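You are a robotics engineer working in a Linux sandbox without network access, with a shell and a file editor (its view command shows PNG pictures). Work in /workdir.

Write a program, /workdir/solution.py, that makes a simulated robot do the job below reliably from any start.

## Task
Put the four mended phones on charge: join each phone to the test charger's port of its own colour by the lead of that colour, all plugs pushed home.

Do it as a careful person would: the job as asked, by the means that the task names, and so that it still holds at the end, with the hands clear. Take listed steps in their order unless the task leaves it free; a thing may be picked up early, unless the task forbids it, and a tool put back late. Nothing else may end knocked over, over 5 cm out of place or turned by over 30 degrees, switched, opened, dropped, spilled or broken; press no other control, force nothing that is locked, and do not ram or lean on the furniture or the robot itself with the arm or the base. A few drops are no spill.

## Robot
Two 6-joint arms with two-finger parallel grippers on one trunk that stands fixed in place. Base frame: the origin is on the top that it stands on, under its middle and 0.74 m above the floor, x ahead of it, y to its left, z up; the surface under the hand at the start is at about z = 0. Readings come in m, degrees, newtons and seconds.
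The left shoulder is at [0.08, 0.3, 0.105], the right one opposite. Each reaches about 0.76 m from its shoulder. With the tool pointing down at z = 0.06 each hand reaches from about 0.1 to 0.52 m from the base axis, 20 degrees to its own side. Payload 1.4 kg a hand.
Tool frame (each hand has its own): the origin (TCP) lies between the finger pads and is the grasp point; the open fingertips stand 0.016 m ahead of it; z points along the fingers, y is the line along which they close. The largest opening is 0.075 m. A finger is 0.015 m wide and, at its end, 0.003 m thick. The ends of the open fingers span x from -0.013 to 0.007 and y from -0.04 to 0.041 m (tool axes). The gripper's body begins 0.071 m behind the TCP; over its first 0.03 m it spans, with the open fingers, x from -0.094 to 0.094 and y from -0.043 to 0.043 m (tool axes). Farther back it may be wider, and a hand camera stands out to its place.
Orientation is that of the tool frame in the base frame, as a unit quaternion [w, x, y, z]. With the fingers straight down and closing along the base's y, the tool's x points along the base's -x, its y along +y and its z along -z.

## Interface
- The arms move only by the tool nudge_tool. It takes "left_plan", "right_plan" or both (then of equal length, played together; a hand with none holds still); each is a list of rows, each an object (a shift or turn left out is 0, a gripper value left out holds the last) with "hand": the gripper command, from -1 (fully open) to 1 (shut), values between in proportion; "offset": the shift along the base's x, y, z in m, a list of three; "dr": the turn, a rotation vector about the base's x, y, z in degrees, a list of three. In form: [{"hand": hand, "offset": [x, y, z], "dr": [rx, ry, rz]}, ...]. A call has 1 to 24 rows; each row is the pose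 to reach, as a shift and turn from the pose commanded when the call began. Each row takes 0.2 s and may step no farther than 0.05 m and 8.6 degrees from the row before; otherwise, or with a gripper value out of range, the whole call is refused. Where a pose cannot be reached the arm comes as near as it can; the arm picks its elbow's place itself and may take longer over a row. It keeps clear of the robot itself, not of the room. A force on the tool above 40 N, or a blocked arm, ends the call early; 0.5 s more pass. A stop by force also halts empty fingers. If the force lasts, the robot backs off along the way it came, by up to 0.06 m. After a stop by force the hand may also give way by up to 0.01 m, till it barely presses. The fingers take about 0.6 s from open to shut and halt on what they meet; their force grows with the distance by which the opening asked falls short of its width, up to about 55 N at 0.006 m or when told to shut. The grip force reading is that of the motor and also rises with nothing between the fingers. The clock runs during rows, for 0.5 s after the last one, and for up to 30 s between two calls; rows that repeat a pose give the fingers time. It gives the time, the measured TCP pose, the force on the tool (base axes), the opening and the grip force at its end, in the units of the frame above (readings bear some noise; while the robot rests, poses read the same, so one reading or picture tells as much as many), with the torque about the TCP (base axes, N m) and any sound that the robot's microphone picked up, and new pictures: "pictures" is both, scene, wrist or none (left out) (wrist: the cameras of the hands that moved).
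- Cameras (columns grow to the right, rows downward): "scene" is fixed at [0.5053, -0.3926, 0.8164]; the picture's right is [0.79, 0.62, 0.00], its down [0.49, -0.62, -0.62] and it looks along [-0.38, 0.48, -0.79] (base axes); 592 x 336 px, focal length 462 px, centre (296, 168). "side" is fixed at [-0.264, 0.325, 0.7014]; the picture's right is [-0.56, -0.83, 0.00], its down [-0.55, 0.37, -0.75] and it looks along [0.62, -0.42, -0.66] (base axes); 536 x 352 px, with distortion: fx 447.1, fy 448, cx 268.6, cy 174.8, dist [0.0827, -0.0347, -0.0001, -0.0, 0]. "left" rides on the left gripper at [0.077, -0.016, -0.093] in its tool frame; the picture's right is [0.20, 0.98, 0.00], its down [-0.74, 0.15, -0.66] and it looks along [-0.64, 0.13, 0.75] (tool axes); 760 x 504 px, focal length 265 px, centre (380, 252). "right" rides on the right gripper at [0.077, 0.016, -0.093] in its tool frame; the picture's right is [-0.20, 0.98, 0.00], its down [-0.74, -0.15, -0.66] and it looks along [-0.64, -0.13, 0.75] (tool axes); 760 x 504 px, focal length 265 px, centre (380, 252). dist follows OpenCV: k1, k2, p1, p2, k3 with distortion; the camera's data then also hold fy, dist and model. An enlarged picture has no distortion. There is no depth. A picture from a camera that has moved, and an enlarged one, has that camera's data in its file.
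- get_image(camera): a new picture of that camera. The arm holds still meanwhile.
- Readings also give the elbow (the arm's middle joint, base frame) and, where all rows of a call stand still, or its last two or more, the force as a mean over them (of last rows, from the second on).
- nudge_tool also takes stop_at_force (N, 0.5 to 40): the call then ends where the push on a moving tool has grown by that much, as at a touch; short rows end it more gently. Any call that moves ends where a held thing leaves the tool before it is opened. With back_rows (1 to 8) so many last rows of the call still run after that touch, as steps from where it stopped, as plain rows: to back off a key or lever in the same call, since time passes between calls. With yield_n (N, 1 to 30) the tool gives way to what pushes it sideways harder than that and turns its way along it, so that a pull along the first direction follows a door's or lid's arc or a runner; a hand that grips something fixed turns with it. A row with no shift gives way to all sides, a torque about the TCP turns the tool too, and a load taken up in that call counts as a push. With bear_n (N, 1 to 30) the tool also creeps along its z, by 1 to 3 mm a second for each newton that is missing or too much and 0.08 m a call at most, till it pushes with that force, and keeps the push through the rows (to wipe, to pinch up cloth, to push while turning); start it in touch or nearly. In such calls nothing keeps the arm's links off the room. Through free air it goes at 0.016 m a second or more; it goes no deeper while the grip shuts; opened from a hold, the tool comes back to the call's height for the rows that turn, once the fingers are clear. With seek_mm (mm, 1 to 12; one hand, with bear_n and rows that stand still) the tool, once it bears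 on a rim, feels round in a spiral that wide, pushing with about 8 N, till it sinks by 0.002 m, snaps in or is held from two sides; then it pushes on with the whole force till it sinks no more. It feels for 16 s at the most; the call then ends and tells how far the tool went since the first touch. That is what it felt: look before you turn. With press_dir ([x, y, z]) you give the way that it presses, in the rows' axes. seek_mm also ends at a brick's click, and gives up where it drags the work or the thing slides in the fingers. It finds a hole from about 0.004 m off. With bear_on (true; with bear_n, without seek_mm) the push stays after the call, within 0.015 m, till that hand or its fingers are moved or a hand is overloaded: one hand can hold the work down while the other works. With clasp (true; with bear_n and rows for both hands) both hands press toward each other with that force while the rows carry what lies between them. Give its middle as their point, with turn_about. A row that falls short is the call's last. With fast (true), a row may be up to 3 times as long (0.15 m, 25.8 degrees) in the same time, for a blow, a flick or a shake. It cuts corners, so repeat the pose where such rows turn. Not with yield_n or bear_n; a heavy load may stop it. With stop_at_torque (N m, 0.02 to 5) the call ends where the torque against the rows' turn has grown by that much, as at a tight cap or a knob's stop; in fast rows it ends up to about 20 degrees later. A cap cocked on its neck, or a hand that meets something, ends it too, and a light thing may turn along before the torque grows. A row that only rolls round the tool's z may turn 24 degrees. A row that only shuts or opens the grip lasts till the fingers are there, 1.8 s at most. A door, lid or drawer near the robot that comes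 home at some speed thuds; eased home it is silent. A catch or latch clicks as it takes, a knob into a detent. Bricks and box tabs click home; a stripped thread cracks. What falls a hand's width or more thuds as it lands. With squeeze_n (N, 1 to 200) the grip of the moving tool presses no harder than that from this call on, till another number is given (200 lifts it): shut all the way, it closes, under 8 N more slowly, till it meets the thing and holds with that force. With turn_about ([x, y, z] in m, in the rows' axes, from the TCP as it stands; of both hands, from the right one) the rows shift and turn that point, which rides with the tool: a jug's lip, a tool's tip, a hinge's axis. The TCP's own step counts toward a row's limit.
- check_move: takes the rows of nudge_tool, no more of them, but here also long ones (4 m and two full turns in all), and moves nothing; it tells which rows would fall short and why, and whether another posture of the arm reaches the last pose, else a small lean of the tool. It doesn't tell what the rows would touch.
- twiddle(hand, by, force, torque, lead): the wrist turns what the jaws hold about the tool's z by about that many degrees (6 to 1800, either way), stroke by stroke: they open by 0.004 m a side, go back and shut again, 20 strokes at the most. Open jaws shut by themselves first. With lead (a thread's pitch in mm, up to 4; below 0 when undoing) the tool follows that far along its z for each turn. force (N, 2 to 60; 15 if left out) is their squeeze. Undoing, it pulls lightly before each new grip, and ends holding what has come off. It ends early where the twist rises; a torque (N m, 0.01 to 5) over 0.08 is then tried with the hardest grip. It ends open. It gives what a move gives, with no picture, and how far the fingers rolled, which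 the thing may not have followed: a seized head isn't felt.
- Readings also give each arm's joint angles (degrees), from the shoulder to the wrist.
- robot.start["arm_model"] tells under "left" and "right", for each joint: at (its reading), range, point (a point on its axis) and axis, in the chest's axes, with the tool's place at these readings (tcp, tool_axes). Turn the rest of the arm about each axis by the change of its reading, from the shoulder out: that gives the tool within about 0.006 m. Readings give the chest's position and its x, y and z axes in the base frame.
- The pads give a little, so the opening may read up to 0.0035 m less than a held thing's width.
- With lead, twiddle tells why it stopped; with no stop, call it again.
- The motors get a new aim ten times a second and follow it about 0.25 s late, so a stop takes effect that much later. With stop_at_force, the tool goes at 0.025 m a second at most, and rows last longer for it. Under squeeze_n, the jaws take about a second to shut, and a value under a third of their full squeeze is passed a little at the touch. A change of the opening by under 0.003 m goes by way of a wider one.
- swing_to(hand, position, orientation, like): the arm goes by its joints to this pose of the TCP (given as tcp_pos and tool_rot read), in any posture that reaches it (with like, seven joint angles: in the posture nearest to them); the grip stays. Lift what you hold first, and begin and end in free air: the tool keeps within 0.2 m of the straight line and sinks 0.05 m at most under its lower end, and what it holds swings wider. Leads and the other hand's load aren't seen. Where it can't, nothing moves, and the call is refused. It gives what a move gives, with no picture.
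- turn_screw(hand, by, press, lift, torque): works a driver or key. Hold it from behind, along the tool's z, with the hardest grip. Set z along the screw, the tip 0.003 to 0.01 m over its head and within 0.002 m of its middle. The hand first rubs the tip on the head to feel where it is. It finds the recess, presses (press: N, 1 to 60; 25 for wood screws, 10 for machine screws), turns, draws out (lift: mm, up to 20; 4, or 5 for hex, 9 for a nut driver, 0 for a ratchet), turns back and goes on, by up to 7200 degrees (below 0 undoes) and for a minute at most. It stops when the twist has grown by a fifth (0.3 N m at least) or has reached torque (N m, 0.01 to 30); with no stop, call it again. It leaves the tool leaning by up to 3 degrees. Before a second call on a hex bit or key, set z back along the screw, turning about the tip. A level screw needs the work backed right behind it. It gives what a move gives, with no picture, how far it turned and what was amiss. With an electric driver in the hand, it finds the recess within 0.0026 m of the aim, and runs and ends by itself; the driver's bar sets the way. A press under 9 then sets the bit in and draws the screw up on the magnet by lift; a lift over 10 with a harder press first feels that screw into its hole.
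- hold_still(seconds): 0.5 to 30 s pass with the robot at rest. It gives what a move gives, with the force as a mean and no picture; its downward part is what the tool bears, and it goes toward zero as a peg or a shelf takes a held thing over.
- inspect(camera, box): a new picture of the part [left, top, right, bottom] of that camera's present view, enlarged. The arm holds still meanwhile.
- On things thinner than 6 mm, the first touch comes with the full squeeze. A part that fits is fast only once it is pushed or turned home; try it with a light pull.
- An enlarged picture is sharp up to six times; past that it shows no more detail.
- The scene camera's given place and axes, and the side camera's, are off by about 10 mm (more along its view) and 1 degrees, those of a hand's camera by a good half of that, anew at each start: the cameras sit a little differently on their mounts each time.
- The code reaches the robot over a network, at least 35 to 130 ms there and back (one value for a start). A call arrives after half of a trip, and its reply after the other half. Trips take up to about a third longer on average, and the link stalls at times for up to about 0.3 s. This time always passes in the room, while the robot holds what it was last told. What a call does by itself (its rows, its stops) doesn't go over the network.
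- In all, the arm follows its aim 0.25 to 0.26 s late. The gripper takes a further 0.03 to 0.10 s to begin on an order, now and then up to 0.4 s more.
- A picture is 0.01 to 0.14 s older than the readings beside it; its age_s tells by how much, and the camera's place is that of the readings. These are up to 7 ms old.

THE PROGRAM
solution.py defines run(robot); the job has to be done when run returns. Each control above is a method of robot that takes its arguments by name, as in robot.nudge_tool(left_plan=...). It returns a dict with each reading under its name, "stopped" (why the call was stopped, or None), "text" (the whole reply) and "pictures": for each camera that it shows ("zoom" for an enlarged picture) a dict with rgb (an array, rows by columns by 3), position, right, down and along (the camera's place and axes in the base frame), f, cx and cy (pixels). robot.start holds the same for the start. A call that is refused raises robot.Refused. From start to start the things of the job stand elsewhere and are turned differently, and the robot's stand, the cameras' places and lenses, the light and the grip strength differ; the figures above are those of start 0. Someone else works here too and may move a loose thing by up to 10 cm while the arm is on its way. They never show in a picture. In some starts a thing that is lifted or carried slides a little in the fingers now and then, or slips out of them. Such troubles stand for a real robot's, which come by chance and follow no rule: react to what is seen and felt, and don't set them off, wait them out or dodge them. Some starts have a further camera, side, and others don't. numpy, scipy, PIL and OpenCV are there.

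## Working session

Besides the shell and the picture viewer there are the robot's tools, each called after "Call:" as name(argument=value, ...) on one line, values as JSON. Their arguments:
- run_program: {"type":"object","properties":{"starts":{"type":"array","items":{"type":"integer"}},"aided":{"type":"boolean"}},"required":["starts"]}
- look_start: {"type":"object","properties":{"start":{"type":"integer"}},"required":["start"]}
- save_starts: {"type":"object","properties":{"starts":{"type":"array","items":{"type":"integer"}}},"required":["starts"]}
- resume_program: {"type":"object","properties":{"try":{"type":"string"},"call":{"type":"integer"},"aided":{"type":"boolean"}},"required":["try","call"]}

Start 0 reads:
clock: 0.0
left_tcp_pos: [0.3972, 0.2936, 0.1181]
left_tool_rot: [-0.006, -0.003, 1.0, -0.006]
left_ft_force: [0.0, -0.2, -0.4]
left_ft_torque: [0.02, 0.0, 0.03]
left_grip_width: 0.0751
left_grip_force: 0.0
left_joint angles: [0.7, 25.2, 0.0, 75.4, 80.1, 89.3, 1.0]
left_elbow: [0.1898, 0.2991, 0.3442]
right_tcp_pos: [0.3981, -0.2942, 0.1249]
right_tool_rot: [-0.015, 0.005, 1.0, 0.006]
right_ft_force: [1.4, 0.0, -0.4]
right_ft_torque: [0.01, -0.01, -0.01]
right_grip_width: 0.0753
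right_grip_force: 0.0
right_joint angles: [0.5, 26.5, 0.0, 72.2, 83.0, 89.3, 1.0]
right_elbow: [0.1992, -0.2974, 0.342]
chest position: [-0.0001, -0.0, 0.1049]
chest axes: [[1.0, 0.0, 0.0], [0.0, 1.0, 0.0], [0.0, 0.0, 1.0]]
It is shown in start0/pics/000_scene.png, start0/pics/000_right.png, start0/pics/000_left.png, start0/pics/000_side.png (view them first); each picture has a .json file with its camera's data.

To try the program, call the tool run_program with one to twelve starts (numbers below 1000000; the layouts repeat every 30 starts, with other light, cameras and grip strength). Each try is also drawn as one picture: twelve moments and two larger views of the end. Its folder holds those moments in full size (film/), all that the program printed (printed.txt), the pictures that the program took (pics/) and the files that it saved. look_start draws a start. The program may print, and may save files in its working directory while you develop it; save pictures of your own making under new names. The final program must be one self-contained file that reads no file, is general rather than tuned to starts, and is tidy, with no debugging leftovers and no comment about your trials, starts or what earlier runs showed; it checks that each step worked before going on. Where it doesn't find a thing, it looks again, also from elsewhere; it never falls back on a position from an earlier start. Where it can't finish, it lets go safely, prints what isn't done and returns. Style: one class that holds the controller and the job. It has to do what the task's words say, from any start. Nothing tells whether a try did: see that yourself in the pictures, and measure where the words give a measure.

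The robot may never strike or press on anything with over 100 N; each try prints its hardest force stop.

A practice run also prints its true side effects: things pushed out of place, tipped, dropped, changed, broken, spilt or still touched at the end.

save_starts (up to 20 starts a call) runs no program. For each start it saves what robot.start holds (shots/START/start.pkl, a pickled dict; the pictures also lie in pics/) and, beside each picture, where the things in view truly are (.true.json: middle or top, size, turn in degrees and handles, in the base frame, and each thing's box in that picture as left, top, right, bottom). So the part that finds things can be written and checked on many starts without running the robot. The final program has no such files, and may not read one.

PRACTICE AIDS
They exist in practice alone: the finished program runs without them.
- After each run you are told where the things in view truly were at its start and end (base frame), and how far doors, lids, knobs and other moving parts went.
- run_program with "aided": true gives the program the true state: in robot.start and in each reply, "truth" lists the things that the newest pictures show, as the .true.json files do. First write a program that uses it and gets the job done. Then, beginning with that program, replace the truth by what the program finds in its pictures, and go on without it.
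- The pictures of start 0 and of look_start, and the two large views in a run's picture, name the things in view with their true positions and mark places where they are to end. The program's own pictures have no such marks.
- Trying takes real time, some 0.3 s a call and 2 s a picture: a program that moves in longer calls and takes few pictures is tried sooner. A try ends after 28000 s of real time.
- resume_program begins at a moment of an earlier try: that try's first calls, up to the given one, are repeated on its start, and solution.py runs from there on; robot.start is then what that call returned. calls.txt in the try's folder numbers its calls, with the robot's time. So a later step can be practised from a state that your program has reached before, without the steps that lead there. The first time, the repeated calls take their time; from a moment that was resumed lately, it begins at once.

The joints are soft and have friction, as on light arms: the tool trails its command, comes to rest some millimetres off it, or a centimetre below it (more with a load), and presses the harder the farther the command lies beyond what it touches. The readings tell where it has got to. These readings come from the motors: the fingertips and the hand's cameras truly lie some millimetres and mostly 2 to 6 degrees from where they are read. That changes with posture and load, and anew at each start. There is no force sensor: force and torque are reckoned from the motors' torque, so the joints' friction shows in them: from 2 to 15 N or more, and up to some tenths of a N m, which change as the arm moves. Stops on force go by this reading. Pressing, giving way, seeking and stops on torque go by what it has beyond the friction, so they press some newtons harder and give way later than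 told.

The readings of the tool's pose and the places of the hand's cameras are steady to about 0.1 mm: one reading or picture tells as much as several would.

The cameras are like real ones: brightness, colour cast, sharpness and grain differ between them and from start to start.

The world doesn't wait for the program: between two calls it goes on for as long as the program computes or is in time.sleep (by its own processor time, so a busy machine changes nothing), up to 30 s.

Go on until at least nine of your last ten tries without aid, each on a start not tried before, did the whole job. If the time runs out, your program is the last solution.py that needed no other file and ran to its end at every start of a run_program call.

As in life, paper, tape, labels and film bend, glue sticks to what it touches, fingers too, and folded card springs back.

```bash
cd /workdir; ls -laR . | head -50; cat start0/pics/*.json; nproc; free -g; python3 -c "import cv2, numpy, scipy; print(cv2.__version__, numpy.__version__, scipy.__version__)"; pip list 2>/dev/null
```

```text
.:
total 16
drwxr-xr-x  4 agent agent 4096 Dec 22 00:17 .
drwxr-xr-x 22 root  root  4096 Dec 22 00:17 ..
drwxr-xr-x  2 agent agent 4096 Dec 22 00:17 pics
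drwxr-xr-x  3 agent agent 4096 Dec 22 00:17 start0

./pics:
total 8
drwxr-xr-x 2 agent agent 4096 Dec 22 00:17 .
drwxr-xr-x 4 agent agent 4096 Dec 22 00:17 ..

./start0:
total 12
drwxr-xr-x 3 agent agent 4096 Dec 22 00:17 .
drwxr-xr-x 4 agent agent 4096 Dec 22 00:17 ..
drwxr-xr-x 2 agent agent 4096 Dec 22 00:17 pics

./start0/pics:
total 1524
drwxr-xr-x 2 agent agent   4096 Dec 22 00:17 .
drwxr-xr-x 3 agent agent   4096 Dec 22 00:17 ..
-rw-r--r-- 1 agent agent    198 Jan  1  1970 000_left.json
-rw-r--r-- 1 agent agent 432689 Jan  1  1970 000_left.png
-rw-r--r-- 1 agent agent    200 Jan  1  1970 000_right.json
-rw-r--r-- 1 agent agent 503452 Jan  1  1970 000_right.png
-rw-r--r-- 1 agent agent    196 Jan  1  1970 000_scene.json
-rw-r--r-- 1 agent agent 310366 Jan  1  1970 000_scene.png
-rw-r--r-- 1 agent agent    275 Jan  1  1970 000_side.json
-rw-r--r-- 1 agent agent 286268 Jan  1  1970 000_side.png
{"position": [0.3212, 0.2775, 0.2133], "right": [-0.211, 0.9774, -0.0086], "down": [0.7453, 0.1666, 0.6457], "along": [0.6325, 0.1298, -0.7636], "f": 265.2, "cx": 380.0, "cy": 252.0, "age_s": 0.045}{"position": [0.3237, -0.2785, 0.2213], "right": [0.2112, 0.9774, 0.0058], "down": [0.7566, -0.1672, 0.6322], "along": [0.6188, -0.1291, -0.7748], "f": 265.2, "cx": 380.0, "cy": 252.0, "age_s": 0.037}{"position": [0.5053, -0.3926, 0.8164], "right": [0.785, 0.6195, 0.0], "down": [0.4871, -0.6172, -0.6179], "along": [-0.3828, 0.485, -0.7863], "f": 461.6, "cx": 296.0, "cy": 168.0, "age_s": 0.058}{"position": [-0.264, 0.325, 0.7014], "right": [-0.5617, -0.8274, 0.0], "down": [-0.5456, 0.3704, -0.7517], "along": [0.6219, -0.4222, -0.6595], "f": 447.1, "cx": 268.6, "cy": 174.8, "fy": 448.0, "dist": [0.0827, -0.0347, -0.0001, -0.0, 0], "model": "radial", "age_s": 0.081}2
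               total        used        free      shared  buff/cache   available
Mem:               3           0           3           0           0           3
Swap:              0           0           0
4.12.0 2.3.5 1.16.1
```

View /workdir/start0/pics/000_scene.png

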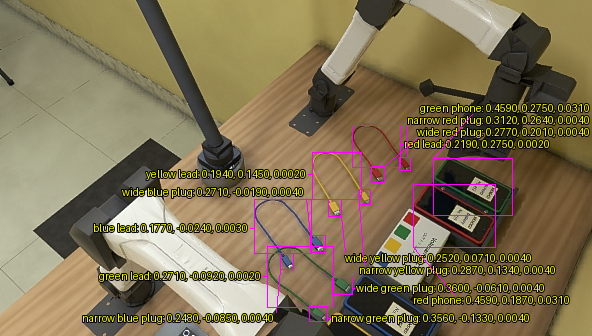

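View /workdir/start0/pics/000_side.png

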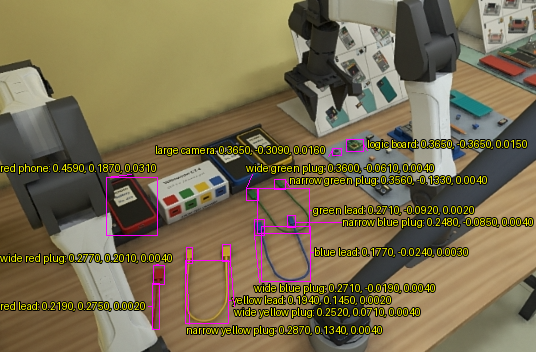

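View /workdir/start0/pics/000_left.png

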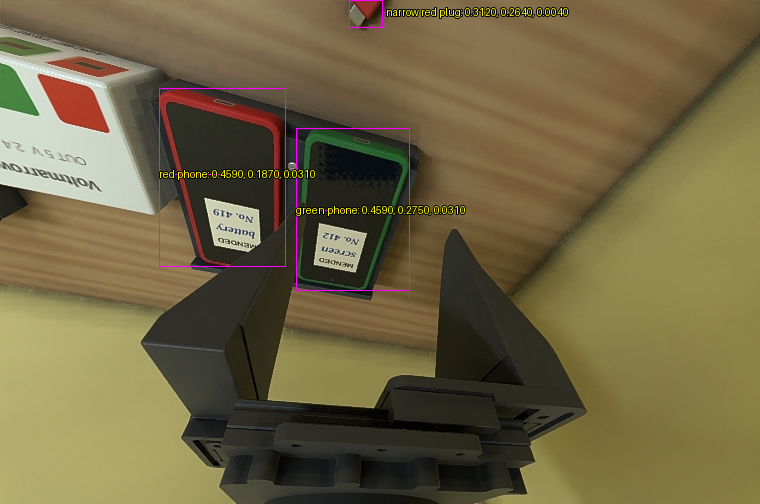

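View /workdir/start0/pics/000_right.png

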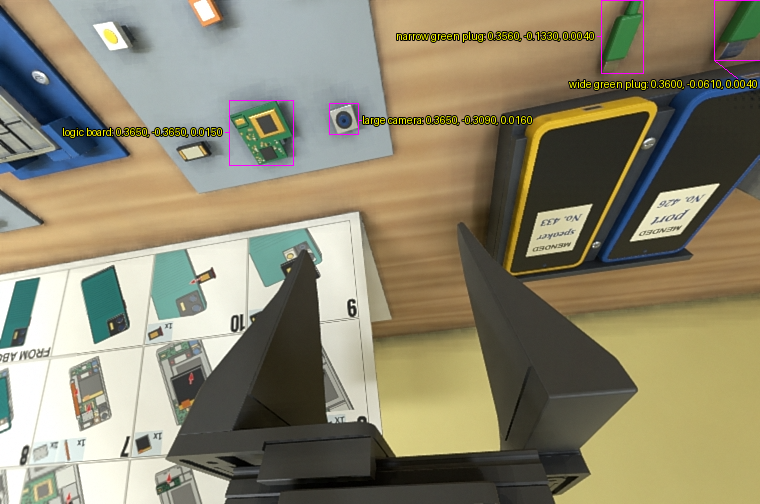

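Call:
save_starts(starts=[0,1,2,3,4,5,6,7,8,9,10,11,12,13,14,15,16,17,18,19])

```text
shots/0: start.pkl, pics/000_scene.true.json, pics/000_right.true.json, pics/000_left.true.json, pics/000_side.true.json
shots/1: start.pkl, pics/000_scene.true.json, pics/000_right.true.json, pics/000_left.true.json, pics/000_side.true.json
shots/2: start.pkl, pics/000_scene.true.json, pics/000_right.true.json, pics/000_left.true.json, pics/000_side.true.json
shots/3: start.pkl, pics/000_scene.true.json, pics/000_right.true.json, pics/000_left.true.json, pics/000_side.true.json
shots/4: start.pkl, pics/000_scene.true.json, pics/000_right.true.json, pics/000_left.true.json, pics/000_side.true.json
shots/5: start.pkl, pics/000_scene.true.json, pics/000_right.true.json, pics/000_left.true.json, pics/000_side.true.json
shots/6: start.pkl, pics/000_scene.true.json, pics/000_right.true.json, pics/000_left.true.json, pics/000_side.true.json
shots/7: start.pkl, pics/000_scene.true.json, pics/000_right.true.json, pics/000_left.true.json, pics/000_side.true.json
shots/8: start.pkl, pics/000_scene.true.json, pics/000_right.true.json, pics/000_left.true.json, pics/000_side.true.json
shots/9: start.pkl, pics/000_scene.true.json, pics/000_right.true.json, pics/000_left.true.json, pics/000_side.true.json
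shots/10: start.pkl, pics/000_scene.true.json, pics/000_right.true.json, pics/000_left.true.json, pics/000_side.true.json
shots/11: start.pkl, pics/000_scene.true.json, pics/000_right.true.json, pics/000_left.true.json, pics/000_side.true.json
shots/12: start.pkl, pics/000_scene.true.json, pics/000_right.true.json, pics/000_left.true.json, pics/000_side.true.json
shots/13: start.pkl, pics/000_scene.true.json, pics/000_right.true.json, pics/000_left.true.json, pics/000_side.true.json
shots/14: start.pkl, pics/000_scene.true.json, pics/000_right.true.json, pics/000_left.true.json, pics/000_side.true.json
shots/15: start.pkl, pics/000_scene.true.json, pics/000_right.true.json, pics/000_left.true.json, pics/000_side.true.json
shots/16: start.pkl, pics/000_scene.true.json, pics/000_right.true.json, pics/000_left.true.json, pics/000_side.true.json
shots/17: start.pkl, pics/000_scene.true.json, pics/000_right.true.json, pics/000_left.true.json, pics/000_side.true.json
shots/18: start.pkl, pics/000_scene.true.json, pics/000_right.true.json, pics/000_left.true.json, pics/000_side.true.json
shots/19: start.pkl, pics/000_scene.true.json, pics/000_right.true.json, pics/000_left.true.json, pics/000_side.true.json
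```

Call:
look_start(start=1)

```text
clock: 0.0
left_tcp_pos: [0.3976, 0.2931, 0.121]
left_tool_rot: [-0.005, -0.003, 1.0, -0.008]
left_ft_force: [0.1, 0.0, -1.1]
left_ft_torque: [0.0, -0.01, 0.02]
left_grip_width: 0.0752
left_grip_force: 0.0
left_joint angles: [0.6, 25.2, 0.0, 74.7, 80.7, 89.1, 1.0]
left_elbow: [0.1928, 0.2986, 0.3443]
right_tcp_pos: [0.3975, -0.293, 0.1269]
right_tool_rot: [-0.011, 0.002, 1.0, 0.008]
right_ft_force: [0.8, 0.9, 0.0]
right_ft_torque: [0.01, 0.01, -0.02]
right_grip_width: 0.0748
right_grip_force: 0.0
right_joint angles: [0.6, 26.0, 0.0, 72.3, 83.0, 89.1, 0.8]
right_elbow: [0.1936, -0.2975, 0.3444]
chest position: [-0.0, 0.0, 0.1051]
chest axes: [[1.0, 0.0, 0.0], [0.0, 1.0, 0.0], [0.0, 0.0, 1.0]]
pictures: runs/002_start1/pics/000_scene.png, runs/002_start1/pics/000_right.png, runs/002_start1/pics/000_left.png, runs/002_start1/pics/000_side.png
```

```bash
cd /workdir; ls shots/0 shots/0/pics; cat shots/0/pics/000_scene.true.json; echo; python3 -c "
import pickle
s=pickle.load(open('shots/0/start.pkl','rb'))
for k,v in s.items():
    if k=='pictures':
        for c,p in v.items(): print(c,{a:(b if a!='rgb' else b.shape) for a,b in p.items()})
    else: print(k,':',v)
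"
```

```text
shots/0:
pics
start.pkl

shots/0/pics:
000_left.json
000_left.png
000_left.true.json
000_right.json
000_right.png
000_right.true.json
000_scene.json
000_scene.png
000_scene.true.json
000_side.json
000_side.png
000_side.true.json
{"time_s": 0.0, "things": [{"name": "green lead", "centre": [0.271, -0.092, 0.002], "corners": [[0.228, -0.116, 0.002], [0.339, -0.132, 0.004], [0.341, -0.06, 0.004], [0.228, -0.063, 0.002]], "top_z": 0.005, "box": [267, 246, 333, 307]}, {"name": "wide green plug", "centre": [0.36, -0.061, 0.004], "size": [0.016, 0.008, 0.042], "yaw": -93.0, "tilt": 90, "foot_top_z": [0.0, 0.008], "box": [332, 277, 352, 294]}, {"name": "narrow green plug", "centre": [0.356, -0.133, 0.004], "size": [0.012, 0.007, 0.038], "yaw": -93.0, "tilt": 90, "foot_top_z": [0.0, 0.007], "box": [309, 306, 327, 321]}, {"name": "red lead", "centre": [0.219, 0.275, 0.002], "corners": [[0.17, 0.274, 0.002], [0.26, 0.21, 0.004], [0.297, 0.272, 0.004], [0.19, 0.318, 0.002]], "top_z": 0.005, "box": [352, 125, 400, 167]}, {"name": "wide red plug", "centre": [0.277, 0.201, 0.004], "size": [0.016, 0.008, 0.042], "yaw": -119.0, "tilt": 90, "foot_top_z": [0.0, 0.008], "box": [371, 166, 384, 182]}, {"name": "narrow red plug", "centre": [0.312, 0.264, 0.004], "size": [0.012, 0.007, 0.038], "yaw": -119.0, "tilt": 90, "foot_top_z": [0.0, 0.007], "box": [399, 157, 410, 170]}, {"name": "blue lead", "centre": [0.177, -0.024, 0.003], "corners": [[0.124, -0.032, 0.002], [0.232, -0.08, 0.005], [0.253, -0.013, 0.004], [0.141, 0.013, 0.002]], "top_z": 0.006, "box": [254, 199, 311, 253]}, {"name": "wide blue plug", "centre": [0.271, -0.019, 0.004], "size": [0.016, 0.008, 0.042], "yaw": -110.0, "tilt": 90, "foot_top_z": [0.0, 0.008], "box": [310, 235, 325, 252]}, {"name": "narrow blue plug",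 "centre": [0.248, -0.085, 0.004], "size": [0.012, 0.007, 0.038], "yaw": -109.0, "tilt": 87, "foot_top_z": [0.0, 0.009], "box": [280, 253, 293, 269]}, {"name": "yellow lead", "centre": [0.194, 0.145, 0.002], "corners": [[0.142, 0.153, 0.002], [0.235, 0.08, 0.004], [0.273, 0.142, 0.004], [0.166, 0.189, 0.002]], "top_z": 0.005, "box": [312, 152, 361, 199]}, {"name": "wide yellow plug", "centre": [0.252, 0.071, 0.004], "size": [0.016, 0.008, 0.042], "yaw": -120.0, "tilt": 90, "foot_top_z": [0.0, 0.008], "box": [328, 199, 341, 216]}, {"name": "narrow yellow plug", "centre": [0.287, 0.134, 0.004], "size": [0.012, 0.007, 0.038], "yaw": -120.0, "tilt": 90, "foot_top_z": [0.0, 0.007], "box": [359, 189, 370, 204]}, {"name": "green phone", "centre": [0.459, 0.275, 0.031], "size": [0.072, 0.148, 0.014], "yaw": -90.0, "tilt": 0, "foot_top_z": [0.024, 0.038], "box": [433, 158, 512, 215]}, {"name": "large camera", "centre": [0.365, -0.309, 0.016], "size": [0.015, 0.015, 0.006], "yaw": -86.0, "tilt": 0, "foot_top_z": [0.013, 0.019]}, {"name": "logic board", "centre": [0.365, -0.365, 0.015], "size": [0.034, 0.036, 0.004], "yaw": -86.0, "tilt": 0, "foot_top_z": [0.013, 0.017]}, {"name": "red phone", "centre": [0.459, 0.187, 0.031], "size": [0.072, 0.148, 0.014], "yaw": -90.0, "tilt": 0, "foot_top_z": [0.024, 0.038], "box": [413, 184, 495, 247]}]}
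stopped : None
text : clock: 0.0
left_tcp_pos: [0.3972, 0.2936, 0.1181]
left_tool_rot: [-0.006, -0.003, 1.0, -0.006]
left_ft_force: [0.0, -0.2, -0.4]
left_ft_torque: [0.02, 0.0, 0.03]
left_grip_width: 0.0751
left_grip_force: 0.0
left_joint angles: [0.7, 25.2, 0.0, 75.4, 80.1, 89.3, 1.0]
left_elbow: [0.1898, 0.2991, 0.3442]
right_tcp_pos: [0.3981, -0.2942, 0.1249]
right_tool_rot: [-0.015, 0.005, 1.0, 0.006]
right_ft_force: [1.4, 0.0, -0.4]
right_ft_torque: [0.01, -0.01, -0.01]
right_grip_width: 0.0753
right_grip_force: 0.0
right_joint angles: [0.5, 26.5, 0.0, 72.2, 83.0, 89.3, 1.0]
right_elbow: [0.1992, -0.2974, 0.342]
chest position: [-0.0001, -0.0, 0.1049]
chest axes: [[1.0, 0.0, 0.0], [0.0, 1.0, 0.0], [0.0, 0.0, 1.0]]
clock : 0.0
left_tcp_pos : [0.3972, 0.2936, 0.1181]
left_tool_rot : [-0.006, -0.003, 1.0, -0.006]
left_ft_force : [0.0, -0.2, -0.4]
left_ft_torque : [0.02, 0.0, 0.03]
left_grip_width : 0.0751
left_grip_force : 0.0
left_joint angles : [0.7, 25.2, 0.0, 75.4, 80.1, 89.3, 1.0]
left_elbow : [0.1898, 0.2991, 0.3442]
right_tcp_pos : [0.3981, -0.2942, 0.1249]
right_tool_rot : [-0.015, 0.005, 1.0, 0.006]
right_ft_force : [1.4, 0.0, -0.4]
right_ft_torque : [0.01, -0.01, -0.01]
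right_grip_width : 0.0753
right_grip_force : 0.0
right_joint angles : [0.5, 26.5, 0.0, 72.2, 83.0, 89.3, 1.0]
right_elbow : [0.1992, -0.2974, 0.342]
chest position : [-0.0001, -0.0, 0.1049]
chest axes : [[1.0, 0.0, 0.0], [0.0, 1.0, 0.0], [0.0, 0.0, 1.0]]
scene {'position': array([ 0.5053, -0.3926,  0.8164]), 'right': array([0.785 , 0.6195, 0.    ]), 'down': array([ 0.4871, -0.6172, -0.6179]), 'along': array([-0.3828,  0.485 , -0.7863]), 'f': 461.6, 'cx': 296.0, 'cy': 168.0, 'age_s': 0.058, 'rgb': (336, 592, 3)}
right {'position': array([ 0.3237, -0.2785,  0.2213]), 'right': array([0.2112, 0.9774, 0.0058]), 'down': array([ 0.7566, -0.1672,  0.6322]), 'along': array([ 0.6188, -0.1291, -0.7748]), 'f': 265.2, 'cx': 380.0, 'cy': 252.0, 'age_s': 0.037, 'rgb': (504, 760, 3)}
left {'position': array([0.3212, 0.2775, 0.2133]), 'right': array([-0.211 ,  0.9774, -0.0086]), 'down': array([0.7453, 0.1666, 0.6457]), 'along': array([ 0.6325,  0.1298, -0.7636]), 'f': 265.2, 'cx': 380.0, 'cy': 252.0, 'age_s': 0.045, 'rgb': (504, 760, 3)}
side {'position': array([-0.264 ,  0.325 ,  0.7014]), 'right': array([-0.5617, -0.8274,  0.    ]), 'down': array([-0.5456,  0.3704, -0.7517]), 'along': array([ 0.6219, -0.4222, -0.6595]), 'f': 447.1, 'cx': 268.6, 'cy': 174.8, 'fy': 448.0, 'dist': array([ 0.0827, -0.0347, -0.0001, -0.    ,  0.    ]), 'model': 'radial', 'age_s': 0.081, 'rgb': (352, 536, 3)}
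arm_model : {'left': {'at': [0.65, 25.19, 0.0, 75.39, 80.1, 89.32, 1.04], 'range': [[-148.0, 173.0], [-88.0, 118.0], [0.0, 0.0], [2.0, 175.0], [-88.0, 88.0], [2.0, 178.0], [-118.0, 118.0]], 'point': [[0.06, 0.3, -0.0409], [0.08, 0.2997, 0.0], [0.08, 0.2997, 0.0], [0.1924, 0.2985, 0.2389], [0.4442, 0.2956, 0.2529], [0.4828, 0.2952, 0.1785], [0.4429, 0.2952, 0.1436]], 'axis': [[0.0, 0.0, -1.0], [0.0113, 0.9999, 0.0], [0.0, 0.0, 0.0], [0.0113, 0.9999, 0.0], [0.0113, 0.9999, 0.0], [0.9999, -0.0113, -0.0118], [0.0119, 0.0118, 0.9999]], 'slides': [False, False, False, False, False, False, False], 'tcp': [0.3973, 0.2934, 0.0132], 'tool_axes': [[-0.9999, -0.0067, 0.012], [-0.0069, 0.9999, -0.0117], [-0.0119, -0.0118, -0.9999]]}, 'right': {'at': [0.48, 26.5, 0.0, 72.15, 83.02, 89.26, 1.04], 'range': [[-148.0, 173.0], [-88.0, 118.0], [0.0, 0.0], [2.0, 175.0], [-88.0, 88.0], [2.0, 178.0], [-118.0, 118.0]], 'point': [[0.06, -0.3, -0.0409], [0.08, -0.2998, 0.0], [0.08, -0.2998, 0.0], [0.1978, -0.2988, 0.2363], [0.449, -0.2967, 0.2588], [0.4863, -0.2964, 0.1837], [0.4458, -0.2963, 0.1495]], 'axis': [[0.0, 0.0, 1.0], [-0.0084, 1.0, 0.0], [0.0, 0.0, 0.0], [-0.0084, 1.0, 0.0], [-0.0084, 1.0, 0.0], [-0.9995, -0.0084, 0.0291], [-0.0292, 0.0127, -0.9995]], 'slides': [False, False, False, False, False, False, False], 'tcp': [0.398, -0.2942, 0.0199], 'tool_axes': [[-0.9995, 0.0097, 0.0293], [0.0101, 0.9999, 0.0124], [-0.0292, 0.0127, -0.9995]]}}
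```

Call:
save_starts(starts=[20,21,22,23,24,25,26,27,28,29])

```text
shots/20: start.pkl, pics/000_scene.true.json, pics/000_right.true.json, pics/000_left.true.json, pics/000_side.true.json
shots/21: start.pkl, pics/000_scene.true.json, pics/000_right.true.json, pics/000_left.true.json, pics/000_side.true.json
shots/22: start.pkl, pics/000_scene.true.json, pics/000_right.true.json, pics/000_left.true.json, pics/000_side.true.json
shots/23: start.pkl, pics/000_scene.true.json, pics/000_right.true.json, pics/000_left.true.json, pics/000_side.true.json
shots/24: start.pkl, pics/000_scene.true.json, pics/000_right.true.json, pics/000_left.true.json, pics/000_side.true.json
shots/25: start.pkl, pics/000_scene.true.json, pics/000_right.true.json, pics/000_left.true.json, pics/000_side.true.json
shots/26: start.pkl, pics/000_scene.true.json, pics/000_right.true.json, pics/000_left.true.json, pics/000_side.true.json
shots/27: start.pkl, pics/000_scene.true.json, pics/000_right.true.json, pics/000_left.true.json, pics/000_side.true.json
shots/28: start.pkl, pics/000_scene.true.json, pics/000_right.true.json, pics/000_left.true.json, pics/000_side.true.json
shots/29: start.pkl, pics/000_scene.true.json, pics/000_right.true.json, pics/000_left.true.json, pics/000_side.true.json
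```

```bash
cd /workdir; mkdir -p tools scratch; cat > tools/sheet.py <<'E'
import pickle,sys,numpy as np,cv2
def sheet(imgs,cols,scale=1.0):
    imgs=[cv2.resize(i,None,fx=scale,fy=scale,interpolation=cv2.INTER_AREA if scale<1 else cv2.INTER_CUBIC) for i in imgs]
    h=max(i.shape[0] for i in imgs); w=max(i.shape[1] for i in imgs)
    rows=(len(imgs)+cols-1)//cols
    S=np.zeros((rows*h,cols*w,3),np.uint8)
    for k,i in enumerate(imgs):
        S[(k//cols)*h:(k//cols)*h+i.shape[0],(k%cols)*w:(k%cols)*w+i.shape[1]]=i
    return S
E
python3 - <<'E'
import sys; sys.path.insert(0,'tools')
from sheet import *
import json,glob
ims=[]
for s in range(30):
    st=pickle.load(open(f'shots/{s}/start.pkl','rb'))
    im=st['pictures']['scene']['rgb'][:,:,::-1].copy()
    cv2.putText(im,str(s),(5,25),0,1,(0,0,255),2)
    ims.append(im)
    T={}
    for f in glob.glob(f'shots/{s}/pics/*.true.json'):
        for t in json.load(open(f))['things']: T[t['name']]=t
    print(s,list(st['pictures'].keys()),st['pictures']['scene']['position'], st['pictures']['left']['rgb'].shape, st['pictures']['left']['f'])
    print('    ',[(k[:-6],v['centre'],v['yaw']) for k,v in T.items() if k.endswith('phone')])
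    print('    ',[(k,v['centre'][:2],v['yaw']) for k,v in sorted(T.items(),key=lambda x:x[0].split()[-2:]) if k.endswith('plug')])
cv2.imwrite('scratch/a.png',sheet(ims[:12],3))
cv2.imwrite('scratch/b.png',sheet(ims[12:24],3))
E
```

```text
0 ['scene', 'right', 'left', 'side'] [ 0.5053 -0.3926  0.8164] (504, 760, 3) 265.2
     [('green', [0.459, 0.275, 0.031], -90.0), ('red', [0.459, 0.187, 0.031], -90.0)]
     [('wide blue plug', [0.271, -0.019], -110.0), ('narrow blue plug', [0.248, -0.085], -109.0), ('wide green plug', [0.36, -0.061], -93.0), ('narrow green plug', [0.356, -0.133], -93.0), ('wide red plug', [0.277, 0.201], -119.0), ('narrow red plug', [0.312, 0.264], -119.0), ('wide yellow plug', [0.252, 0.071], -120.0), ('narrow yellow plug', [0.287, 0.134], -120.0)]
1 ['scene', 'right', 'left', 'side'] [ 0.2476 -0.7685  0.4059] (504, 760, 3) 265.2
     [('green', [0.509, 0.225, 0.031], -90.0)]
     [('wide blue plug', [0.374, -0.204], -62.0), ('narrow blue plug', [0.407, -0.268], -62.0), ('wide green plug', [0.393, -0.022], -127.0), ('narrow green plug', [0.348, -0.079], -128.0), ('wide red plug', [0.375, 0.219], -55.0), ('narrow red plug', [0.333, 0.278], -55.0), ('wide yellow plug', [0.344, 0.038], -115.0), ('narrow yellow plug', [0.372, 0.099], -114.0)]
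2 ['scene', 'right', 'left', 'side'] [ 0.1401 -0.7423  0.3198] (504, 760, 3) 265.2
     [('green', [0.509, 0.225, 0.031], -90.0)]
     [('wide blue plug', [0.311, -0.06], -81.0), ('narrow blue plug', [0.323, -0.131], -81.0), ('wide green plug', [0.394, -0.041], -71.0), ('narrow green plug', [0.417, -0.109], -71.0), ('wide red plug', [0.377, 0.184], -77.0), ('narrow red plug', [0.363, 0.256], -76.0), ('wide yellow plug', [0.322, 0.041], -124.0), ('narrow yellow plug', [0.355, 0.106], -120.0)]
3 ['scene', 'right', 'left', 'side'] [ 0.1764 -0.7565  0.3076] (504, 760, 3) 265.2
     [('green', [0.509, 0.225, 0.031], -90.0)]
     [('wide blue plug', [0.281, -0.064], -74.0), ('narrow blue plug', [0.301, -0.133], -74.0), ('wide green plug', [0.385, 0.07], -106.0), ('narrow green plug', [0.346, 0.008], -106.0), ('wide red plug', [0.378, 0.181], -86.0), ('narrow red plug', [0.372, 0.252], -86.0), ('wide yellow plug', [0.383, 0.039], -87.0), ('narrow yellow plug', [0.348, 0.132], -70.0)]
4 ['scene', 'right', 'left', 'side'] [ 0.1799 -0.7244  0.4231] (504, 760, 3) 265.2
     [('green', [0.509, 0.225, 0.031], -90.0)]
     [('wide blue plug', [0.276, -0.127], -81.0), ('narrow blue plug', [0.287, -0.199], -81.0), ('wide green plug', [0.375, -0.003], -115.0), ('narrow green plug', [0.345, -0.068], -115.0), ('wide red plug', [0.289, 0.149], -107.0), ('narrow red plug', [0.313, 0.218], -107.0), ('wide yellow plug', [0.346, 0.079], -111.0), ('narrow yellow plug', [0.372, 0.146], -111.0)]
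5 ['scene', 'right', 'left', 'side'] [ 0.251  -0.7794  0.3027] (504, 760, 3) 265.2
     [('green', [0.509, 0.225, 0.031], -90.0)]
     [('wide blue plug', [0.335, -0.207], -52.0), ('narrow blue plug', [0.379, -0.264], -52.0), ('wide green plug', [0.393, -0.011], -74.0), ('narrow green plug', [0.413, -0.08], -74.0), ('wide red plug', [0.411, 0.144], -95.0), ('narrow red plug', [0.418, 0.216], -95.0), ('wide yellow plug', [0.353, 0.074], -59.0), ('narrow yellow plug', [0.316, 0.135], -59.0)]
6 ['scene', 'right', 'left', 'side'] [ 0.2446 -0.7656  0.303 ] (504, 760, 3) 265.2
     [('green', [0.509, 0.225, 0.031], -90.0)]
     [('wide blue plug', [0.375, -0.171], -61.0), ('narrow blue plug', [0.41, -0.234], -61.0), ('wide green plug', [0.337, 0.079], -90.0), ('narrow green plug', [0.337, 0.007], -90.0), ('wide red plug', [0.273, 0.077], -72.0), ('narrow red plug', [0.25, 0.145], -72.0), ('wide yellow plug', [0.414, 0.1], -94.0), ('narrow yellow plug', [0.419, 0.171], -94.0)]
7 ['scene', 'right', 'left', 'side'] [ 0.0672 -0.7039  0.4141] (504, 760, 3) 265.2
     [('green', [0.509, 0.225, 0.031], -90.0)]
     [('wide blue plug', [0.341, -0.138], -120.0), ('narrow blue plug', [0.305, -0.2], -120.0), ('wide green plug', [0.357, -0.005], -94.0), ('narrow green plug', [0.351, -0.077], -94.0), ('wide red plug', [0.298, 0.174], -104.0), ('narrow red plug', [0.315, 0.244], -104.0), ('wide yellow plug', [0.383, 0.122], -77.0), ('narrow yellow plug', [0.366, 0.192], -77.0)]
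8 ['scene', 'right', 'left', 'side'] [-0.0034 -0.6826  0.3805] (504, 760, 3) 265.2
     [('green', [0.509, 0.225, 0.031], -90.0)]
     [('wide blue plug', [0.265, -0.115], -77.0), ('narrow blue plug', [0.281, -0.185], -77.0), ('wide green plug', [0.371, -0.028], -99.0), ('narrow green plug', [0.36, -0.099], -99.0), ('wide red plug', [0.288, 0.184], -115.0), ('narrow red plug', [0.318, 0.249], -115.0), ('wide yellow plug', [0.39, 0.016], -80.0), ('narrow yellow plug', [0.377, 0.086], -80.0)]
9 ['scene', 'right', 'left', 'side'] [ 0.0743 -0.7338  0.3055] (504, 760, 3) 265.2
     [('green', [0.509, 0.225, 0.031], -90.0)]
     [('wide blue plug', [0.402, -0.055], -110.0), ('narrow blue plug', [0.378, -0.122], -110.0), ('wide green plug', [0.334, -0.03], -117.0), ('narrow green plug', [0.302, -0.094], -117.0), ('wide red plug', [0.321, 0.191], -115.0), ('narrow red plug', [0.351, 0.256], -115.0), ('wide yellow plug', [0.376, 0.085], -106.0), ('narrow yellow plug', [0.396, 0.154], -106.0)]
10 ['scene', 'right', 'left', 'side'] [ 0.2329 -0.7216  0.4288] (504, 760, 3) 265.2
     [('green', [0.509, 0.225, 0.031], -90.0)]
     [('wide blue plug', [0.379, -0.159], -110.0), ('narrow blue plug', [0.355, -0.226], -110.0), ('wide green plug', [0.342, -0.051], -124.0), ('narrow green plug', [0.324, -0.108], -116.0), ('wide red plug', [0.324, 0.182], -70.0), ('narrow red plug', [0.299, 0.249], -70.0), ('wide yellow plug', [0.386, 0.0], -87.0), ('narrow yellow plug', [0.389, 0.07], -86.0)]
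11 ['scene', 'right', 'left', 'side'] [ 0.019  -0.7383  0.3072] (504, 760, 3) 265.2
     [('green', [0.509, 0.225, 0.031], -90.0)]
     [('wide blue plug', [0.374, -0.198], -67.0), ('narrow blue plug', [0.401, -0.264], -67.0), ('wide green plug', [0.348, -0.008], -64.0), ('narrow green plug', [0.38, -0.073], -64.0), ('wide red plug', [0.376, 0.215], -62.0), ('narrow red plug', [0.343, 0.278], -62.0), ('wide yellow plug', [0.356, 0.056], -80.0), ('narrow yellow plug', [0.343, 0.127], -80.0)]
12 ['scene', 'right', 'left', 'side'] [ 0.2916 -0.018   0.9722] (504, 760, 3) 265.2
     [('green', [0.459, 0.275, 0.031], -90.0), ('red', [0.459, 0.187, 0.031], -90.0)]
     [('wide blue plug', [0.272, -0.113], -80.0), ('narrow blue plug', [0.284, -0.184], -80.0), ('wide green plug', [0.262, 0.037], -67.0), ('narrow green plug', [0.291, -0.029], -67.0), ('wide red plug', [0.274, 0.222], -106.0), ('narrow red plug', [0.294, 0.291], -106.0), ('wide yellow plug', [0.332, 0.032], -101.0), ('narrow yellow plug', [0.345, 0.103], -101.0)]
13 ['scene', 'right', 'left', 'side'] [ 0.1995 -0.7644  0.3336] (504, 760, 3) 265.2
     [('green', [0.459, 0.225, 0.031], -90.0), ('yellow', [0.459, -0.205, 0.031], -90.0)]
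     [('wide blue plug', [0.257, -0.127], -75.0), ('narrow blue plug', [0.276, -0.197], -75.0), ('wide green plug', [0.351, -0.012], -106.0), ('narrow green plug', [0.331, -0.081], -106.0), ('wide red plug', [0.246, 0.16], -64.0), ('narrow red plug', [0.214, 0.224], -64.0), ('wide yellow plug', [0.359, 0.101], -86.0), ('narrow yellow plug', [0.355, 0.173], -86.0)]
14 ['scene', 'right', 'left', 'side'] [ 0.1785 -0.1181  0.9649] (504, 760, 3) 265.2
     [('green', [0.459, 0.275, 0.031], -90.0), ('red', [0.459, 0.187, 0.031], -90.0)]
     [('wide blue plug', [0.239, -0.095], -77.0), ('narrow blue plug', [0.255, -0.165], -77.0), ('wide green plug', [0.292, 0.054], -98.0), ('narrow green plug', [0.282, -0.017], -98.0), ('wide red plug', [0.271, 0.215], -64.0), ('narrow red plug', [0.255, 0.265], -72.0), ('wide yellow plug', [0.318, 0.089], -90.0), ('narrow yellow plug', [0.318, 0.161], -90.0)]
15 ['scene', 'right', 'left', 'side'] [ 0.0929 -0.7527  0.3298] (504, 760, 3) 265.2
     []
     [('wide blue plug', [0.377, -0.096], -103.0), ('narrow blue plug', [0.361, -0.167], -103.0), ('wide green plug', [0.368, 0.03], -87.0), ('narrow green plug', [0.372, -0.042], -87.0), ('wide red plug', [0.372, 0.205], -99.0), ('narrow red plug', [0.381, 0.273], -97.0), ('wide yellow plug', [0.382, 0.094], -117.0), ('narrow yellow plug', [0.415, 0.158], -117.0)]
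16 ['scene', 'right', 'left', 'side'] [ 0.2397 -0.748   0.3684] (504, 760, 3) 265.2
     [('green', [0.509, 0.225, 0.031], -90.0)]
     [('wide blue plug', [0.287, -0.136], -108.0), ('narrow blue plug', [0.265, -0.204], -108.0), ('wide green plug', [0.352, -0.003], -62.0), ('narrow green plug', [0.386, -0.067], -62.0), ('wide red plug', [0.319, 0.196], -90.0), ('narrow red plug', [0.319, 0.268], -90.0), ('wide yellow plug', [0.386, 0.117], -99.0), ('narrow yellow plug', [0.397, 0.188], -99.0)]
17 ['scene', 'right', 'left', 'side'] [-0.3448  0.2865  0.673 ] (504, 760, 3) 265.2
     [('green', [0.459, 0.325, 0.031], -90.0), ('red', [0.459, 0.237, 0.031], -90.0)]
     [('wide blue plug', [0.316, -0.057], -68.0), ('narrow blue plug', [0.342, -0.124], -68.0), ('wide green plug', [0.32, 0.063], -117.0), ('narrow green plug', [0.287, -0.001], -117.0), ('wide red plug', [0.293, 0.267], -80.0), ('narrow red plug', [0.282, 0.339], -82.0), ('wide yellow plug', [0.279, 0.158], -125.0), ('narrow yellow plug', [0.32, 0.217], -125.0)]
18 ['scene', 'right', 'left', 'side'] [ 0.2466 -0.7528  0.3681] (504, 760, 3) 265.2
     [('green', [0.509, 0.225, 0.031], -90.0)]
     [('wide blue plug', [0.279, -0.134], -77.0), ('narrow blue plug', [0.295, -0.205], -77.0), ('wide green plug', [0.367, -0.024], -100.0), ('narrow green plug', [0.354, -0.095], -100.0), ('wide red plug', [0.359, 0.193], -120.0), ('narrow red plug', [0.395, 0.256], -120.0), ('wide yellow plug', [0.305, 0.006], -105.0), ('narrow yellow plug', [0.323, 0.076], -105.0)]
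19 ['scene', 'right', 'left', 'side'] [ 0.0813 -0.7557  0.3423] (504, 760, 3) 265.2
     [('green', [0.459, 0.275, 0.031], -90.0), ('red', [0.459, 0.187, 0.031], -90.0)]
     [('wide blue plug', [0.273, -0.077], -83.0), ('narrow blue plug', [0.281, -0.148], -83.0), ('wide green plug', [0.282, 0.036], -71.0), ('narrow green plug', [0.306, -0.032], -71.0), ('wide red plug', [0.252, 0.214], -120.0), ('narrow red plug', [0.288, 0.276], -120.0), ('wide yellow plug', [0.354, 0.11], -70.0), ('narrow yellow plug', [0.329, 0.178], -70.0)]
20 ['scene', 'right', 'left', 'side'] [-0.1158 -0.4344  0.6813] (504, 760, 3) 265.2
     [('green', [0.509, 0.225, 0.031], -90.0)]
     [('wide blue plug', [0.359, -0.184], -86.0), ('narrow blue plug', [0.363, -0.255], -86.0), ('wide green plug', [0.409, 0.073], -90.0), ('narrow green plug', [0.409, 0.001], -90.0), ('wide red plug', [0.411, 0.155], -60.0), ('narrow red plug', [0.375, 0.217], -60.0), ('wide yellow plug', [0.299, -0.038], -101.0), ('narrow yellow plug', [0.311, 0.029], -102.0)]
21 ['scene', 'right', 'left', 'side'] [ 0.2334 -0.7736  0.3098] (504, 760, 3) 265.2
     [('green', [0.509, 0.225, 0.031], -90.0)]
     [('wide blue plug', [0.395, -0.194], -99.0), ('narrow blue plug', [0.384, -0.265], -99.0), ('wide green plug', [0.343, -0.008], -121.0), ('narrow green plug', [0.306, -0.071], -121.0), ('wide red plug', [0.369, 0.201], -114.0), ('narrow red plug', [0.399, 0.266], -114.0), ('wide yellow plug', [0.398, 0.042], -68.0), ('narrow yellow plug', [0.37, 0.109], -68.0)]
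22 ['scene', 'right', 'left', 'side'] [ 0.1723 -0.7489  0.332 ] (504, 760, 3) 265.2
     [('green', [0.509, 0.225, 0.031], -90.0)]
     [('wide blue plug', [0.37, -0.181], -87.0), ('narrow blue plug', [0.374, -0.253], -87.0), ('wide green plug', [0.38, -0.031], -108.0), ('narrow green plug', [0.361, -0.099], -109.0), ('wide red plug', [0.366, 0.156], -115.0), ('narrow red plug', [0.396, 0.221], -116.0), ('wide yellow plug', [0.336, 0.042], -73.0), ('narrow yellow plug', [0.332, 0.109], -73.0)]
23 ['scene', 'right', 'left', 'side'] [ 0.1529 -0.7364  0.3382] (504, 760, 3) 265.2
     [('green', [0.509, 0.225, 0.031], -90.0)]
     [('wide blue plug', [0.32, -0.152], -71.0), ('narrow blue plug', [0.343, -0.22], -71.0), ('wide green plug', [0.405, -0.008], -101.0), ('narrow green plug', [0.391, -0.079], -101.0), ('wide red plug', [0.415, 0.163], -69.0), ('narrow red plug', [0.388, 0.23], -69.0), ('wide yellow plug', [0.344, 0.001], -83.0), ('narrow yellow plug', [0.336, 0.072], -83.0)]
24 ['scene', 'right', 'left', 'side'] [ 0.2222 -0.6673  0.5841] (504, 760, 3) 265.2
     [('green', [0.509, 0.225, 0.031], -90.0)]
     [('wide blue plug', [0.41, -0.191], -118.0), ('narrow blue plug', [0.377, -0.255], -118.0), ('wide green plug', [0.366, -0.024], -89.0), ('narrow green plug', [0.366, -0.096], -89.0), ('wide red plug', [0.267, 0.13], -84.0), ('narrow red plug', [0.259, 0.201], -84.0), ('wide yellow plug', [0.396, 0.021], -71.0), ('narrow yellow plug', [0.372, 0.089], -71.0)]
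25 ['scene', 'right', 'left', 'side'] [-0.1269 -0.4313  0.7274] (504, 760, 3) 265.2
     [('green', [0.459, 0.225, 0.031], -90.0), ('yellow', [0.459, -0.205, 0.031], -90.0)]
     [('wide blue plug', [0.259, -0.149], -60.0), ('narrow blue plug', [0.295, -0.212], -60.0), ('wide green plug', [0.291, -0.019], -116.0), ('narrow green plug', [0.259, -0.084], -116.0), ('wide red plug', [0.285, 0.148], -92.0), ('narrow red plug', [0.287, 0.22], -92.0), ('wide yellow plug', [0.35, 0.053], -86.0), ('narrow yellow plug', [0.345, 0.125], -86.0)]
26 ['scene', 'right', 'left', 'side'] [ 0.1979 -0.7483  0.3435] (504, 760, 3) 265.2
     [('green', [0.509, 0.225, 0.031], -90.0)]
     [('wide blue plug', [0.273, -0.118], -108.0), ('narrow blue plug', [0.251, -0.187], -108.0), ('wide green plug', [0.366, -0.011], -112.0), ('narrow green plug', [0.338, -0.078], -112.0), ('wide red plug', [0.318, 0.195], -92.0), ('narrow red plug', [0.32, 0.267], -92.0), ('wide yellow plug', [0.37, 0.064], -61.0), ('narrow yellow plug', [0.334, 0.125], -60.0)]
27 ['scene', 'right', 'left', 'side'] [-0.1921 -0.5206  0.4871] (504, 760, 3) 265.2
     [('green', [0.509, 0.225, 0.031], -90.0)]
     [('wide blue plug', [0.386, -0.168], -125.0), ('narrow blue plug', [0.343, -0.227], -124.0), ('wide green plug', [0.328, -0.03], -68.0), ('narrow green plug', [0.34, -0.108], -75.0), ('wide red plug', [0.332, 0.078], -90.0), ('narrow red plug', [0.332, 0.15], -90.0), ('wide yellow plug', [0.357, 0.043], -80.0), ('narrow yellow plug', [0.345, 0.114], -80.0)]
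28 ['scene', 'right', 'left', 'side'] [ 0.1967 -0.7641  0.3604] (504, 760, 3) 265.2
     [('green', [0.509, 0.225, 0.031], -90.0)]
     [('wide blue plug', [0.375, -0.181], -81.0), ('narrow blue plug', [0.386, -0.252], -81.0), ('wide green plug', [0.357, -0.034], -90.0), ('narrow green plug', [0.356, -0.106], -90.0), ('wide red plug', [0.391, 0.225], -82.0), ('narrow red plug', [0.382, 0.296], -82.0), ('wide yellow plug', [0.374, 0.076], -126.0), ('narrow yellow plug', [0.416, 0.134], -126.0)]
29 ['scene', 'right', 'left', 'side'] [ 0.2602 -0.7547  0.3425] (504, 760, 3) 265.2
     [('green', [0.509, 0.225, 0.031], -90.0)]
     [('wide blue plug', [0.33, -0.123], -95.0), ('narrow blue plug', [0.324, -0.195], -95.0), ('wide green plug', [0.393, -0.015], -90.0), ('narrow green plug', [0.392, -0.087], -90.0), ('wide red plug', [0.366, 0.196], -84.0), ('narrow red plug', [0.358, 0.268], -84.0), ('wide yellow plug', [0.309, 0.008], -92.0), ('narrow yellow plug', [0.311, 0.08], -92.0)]
```

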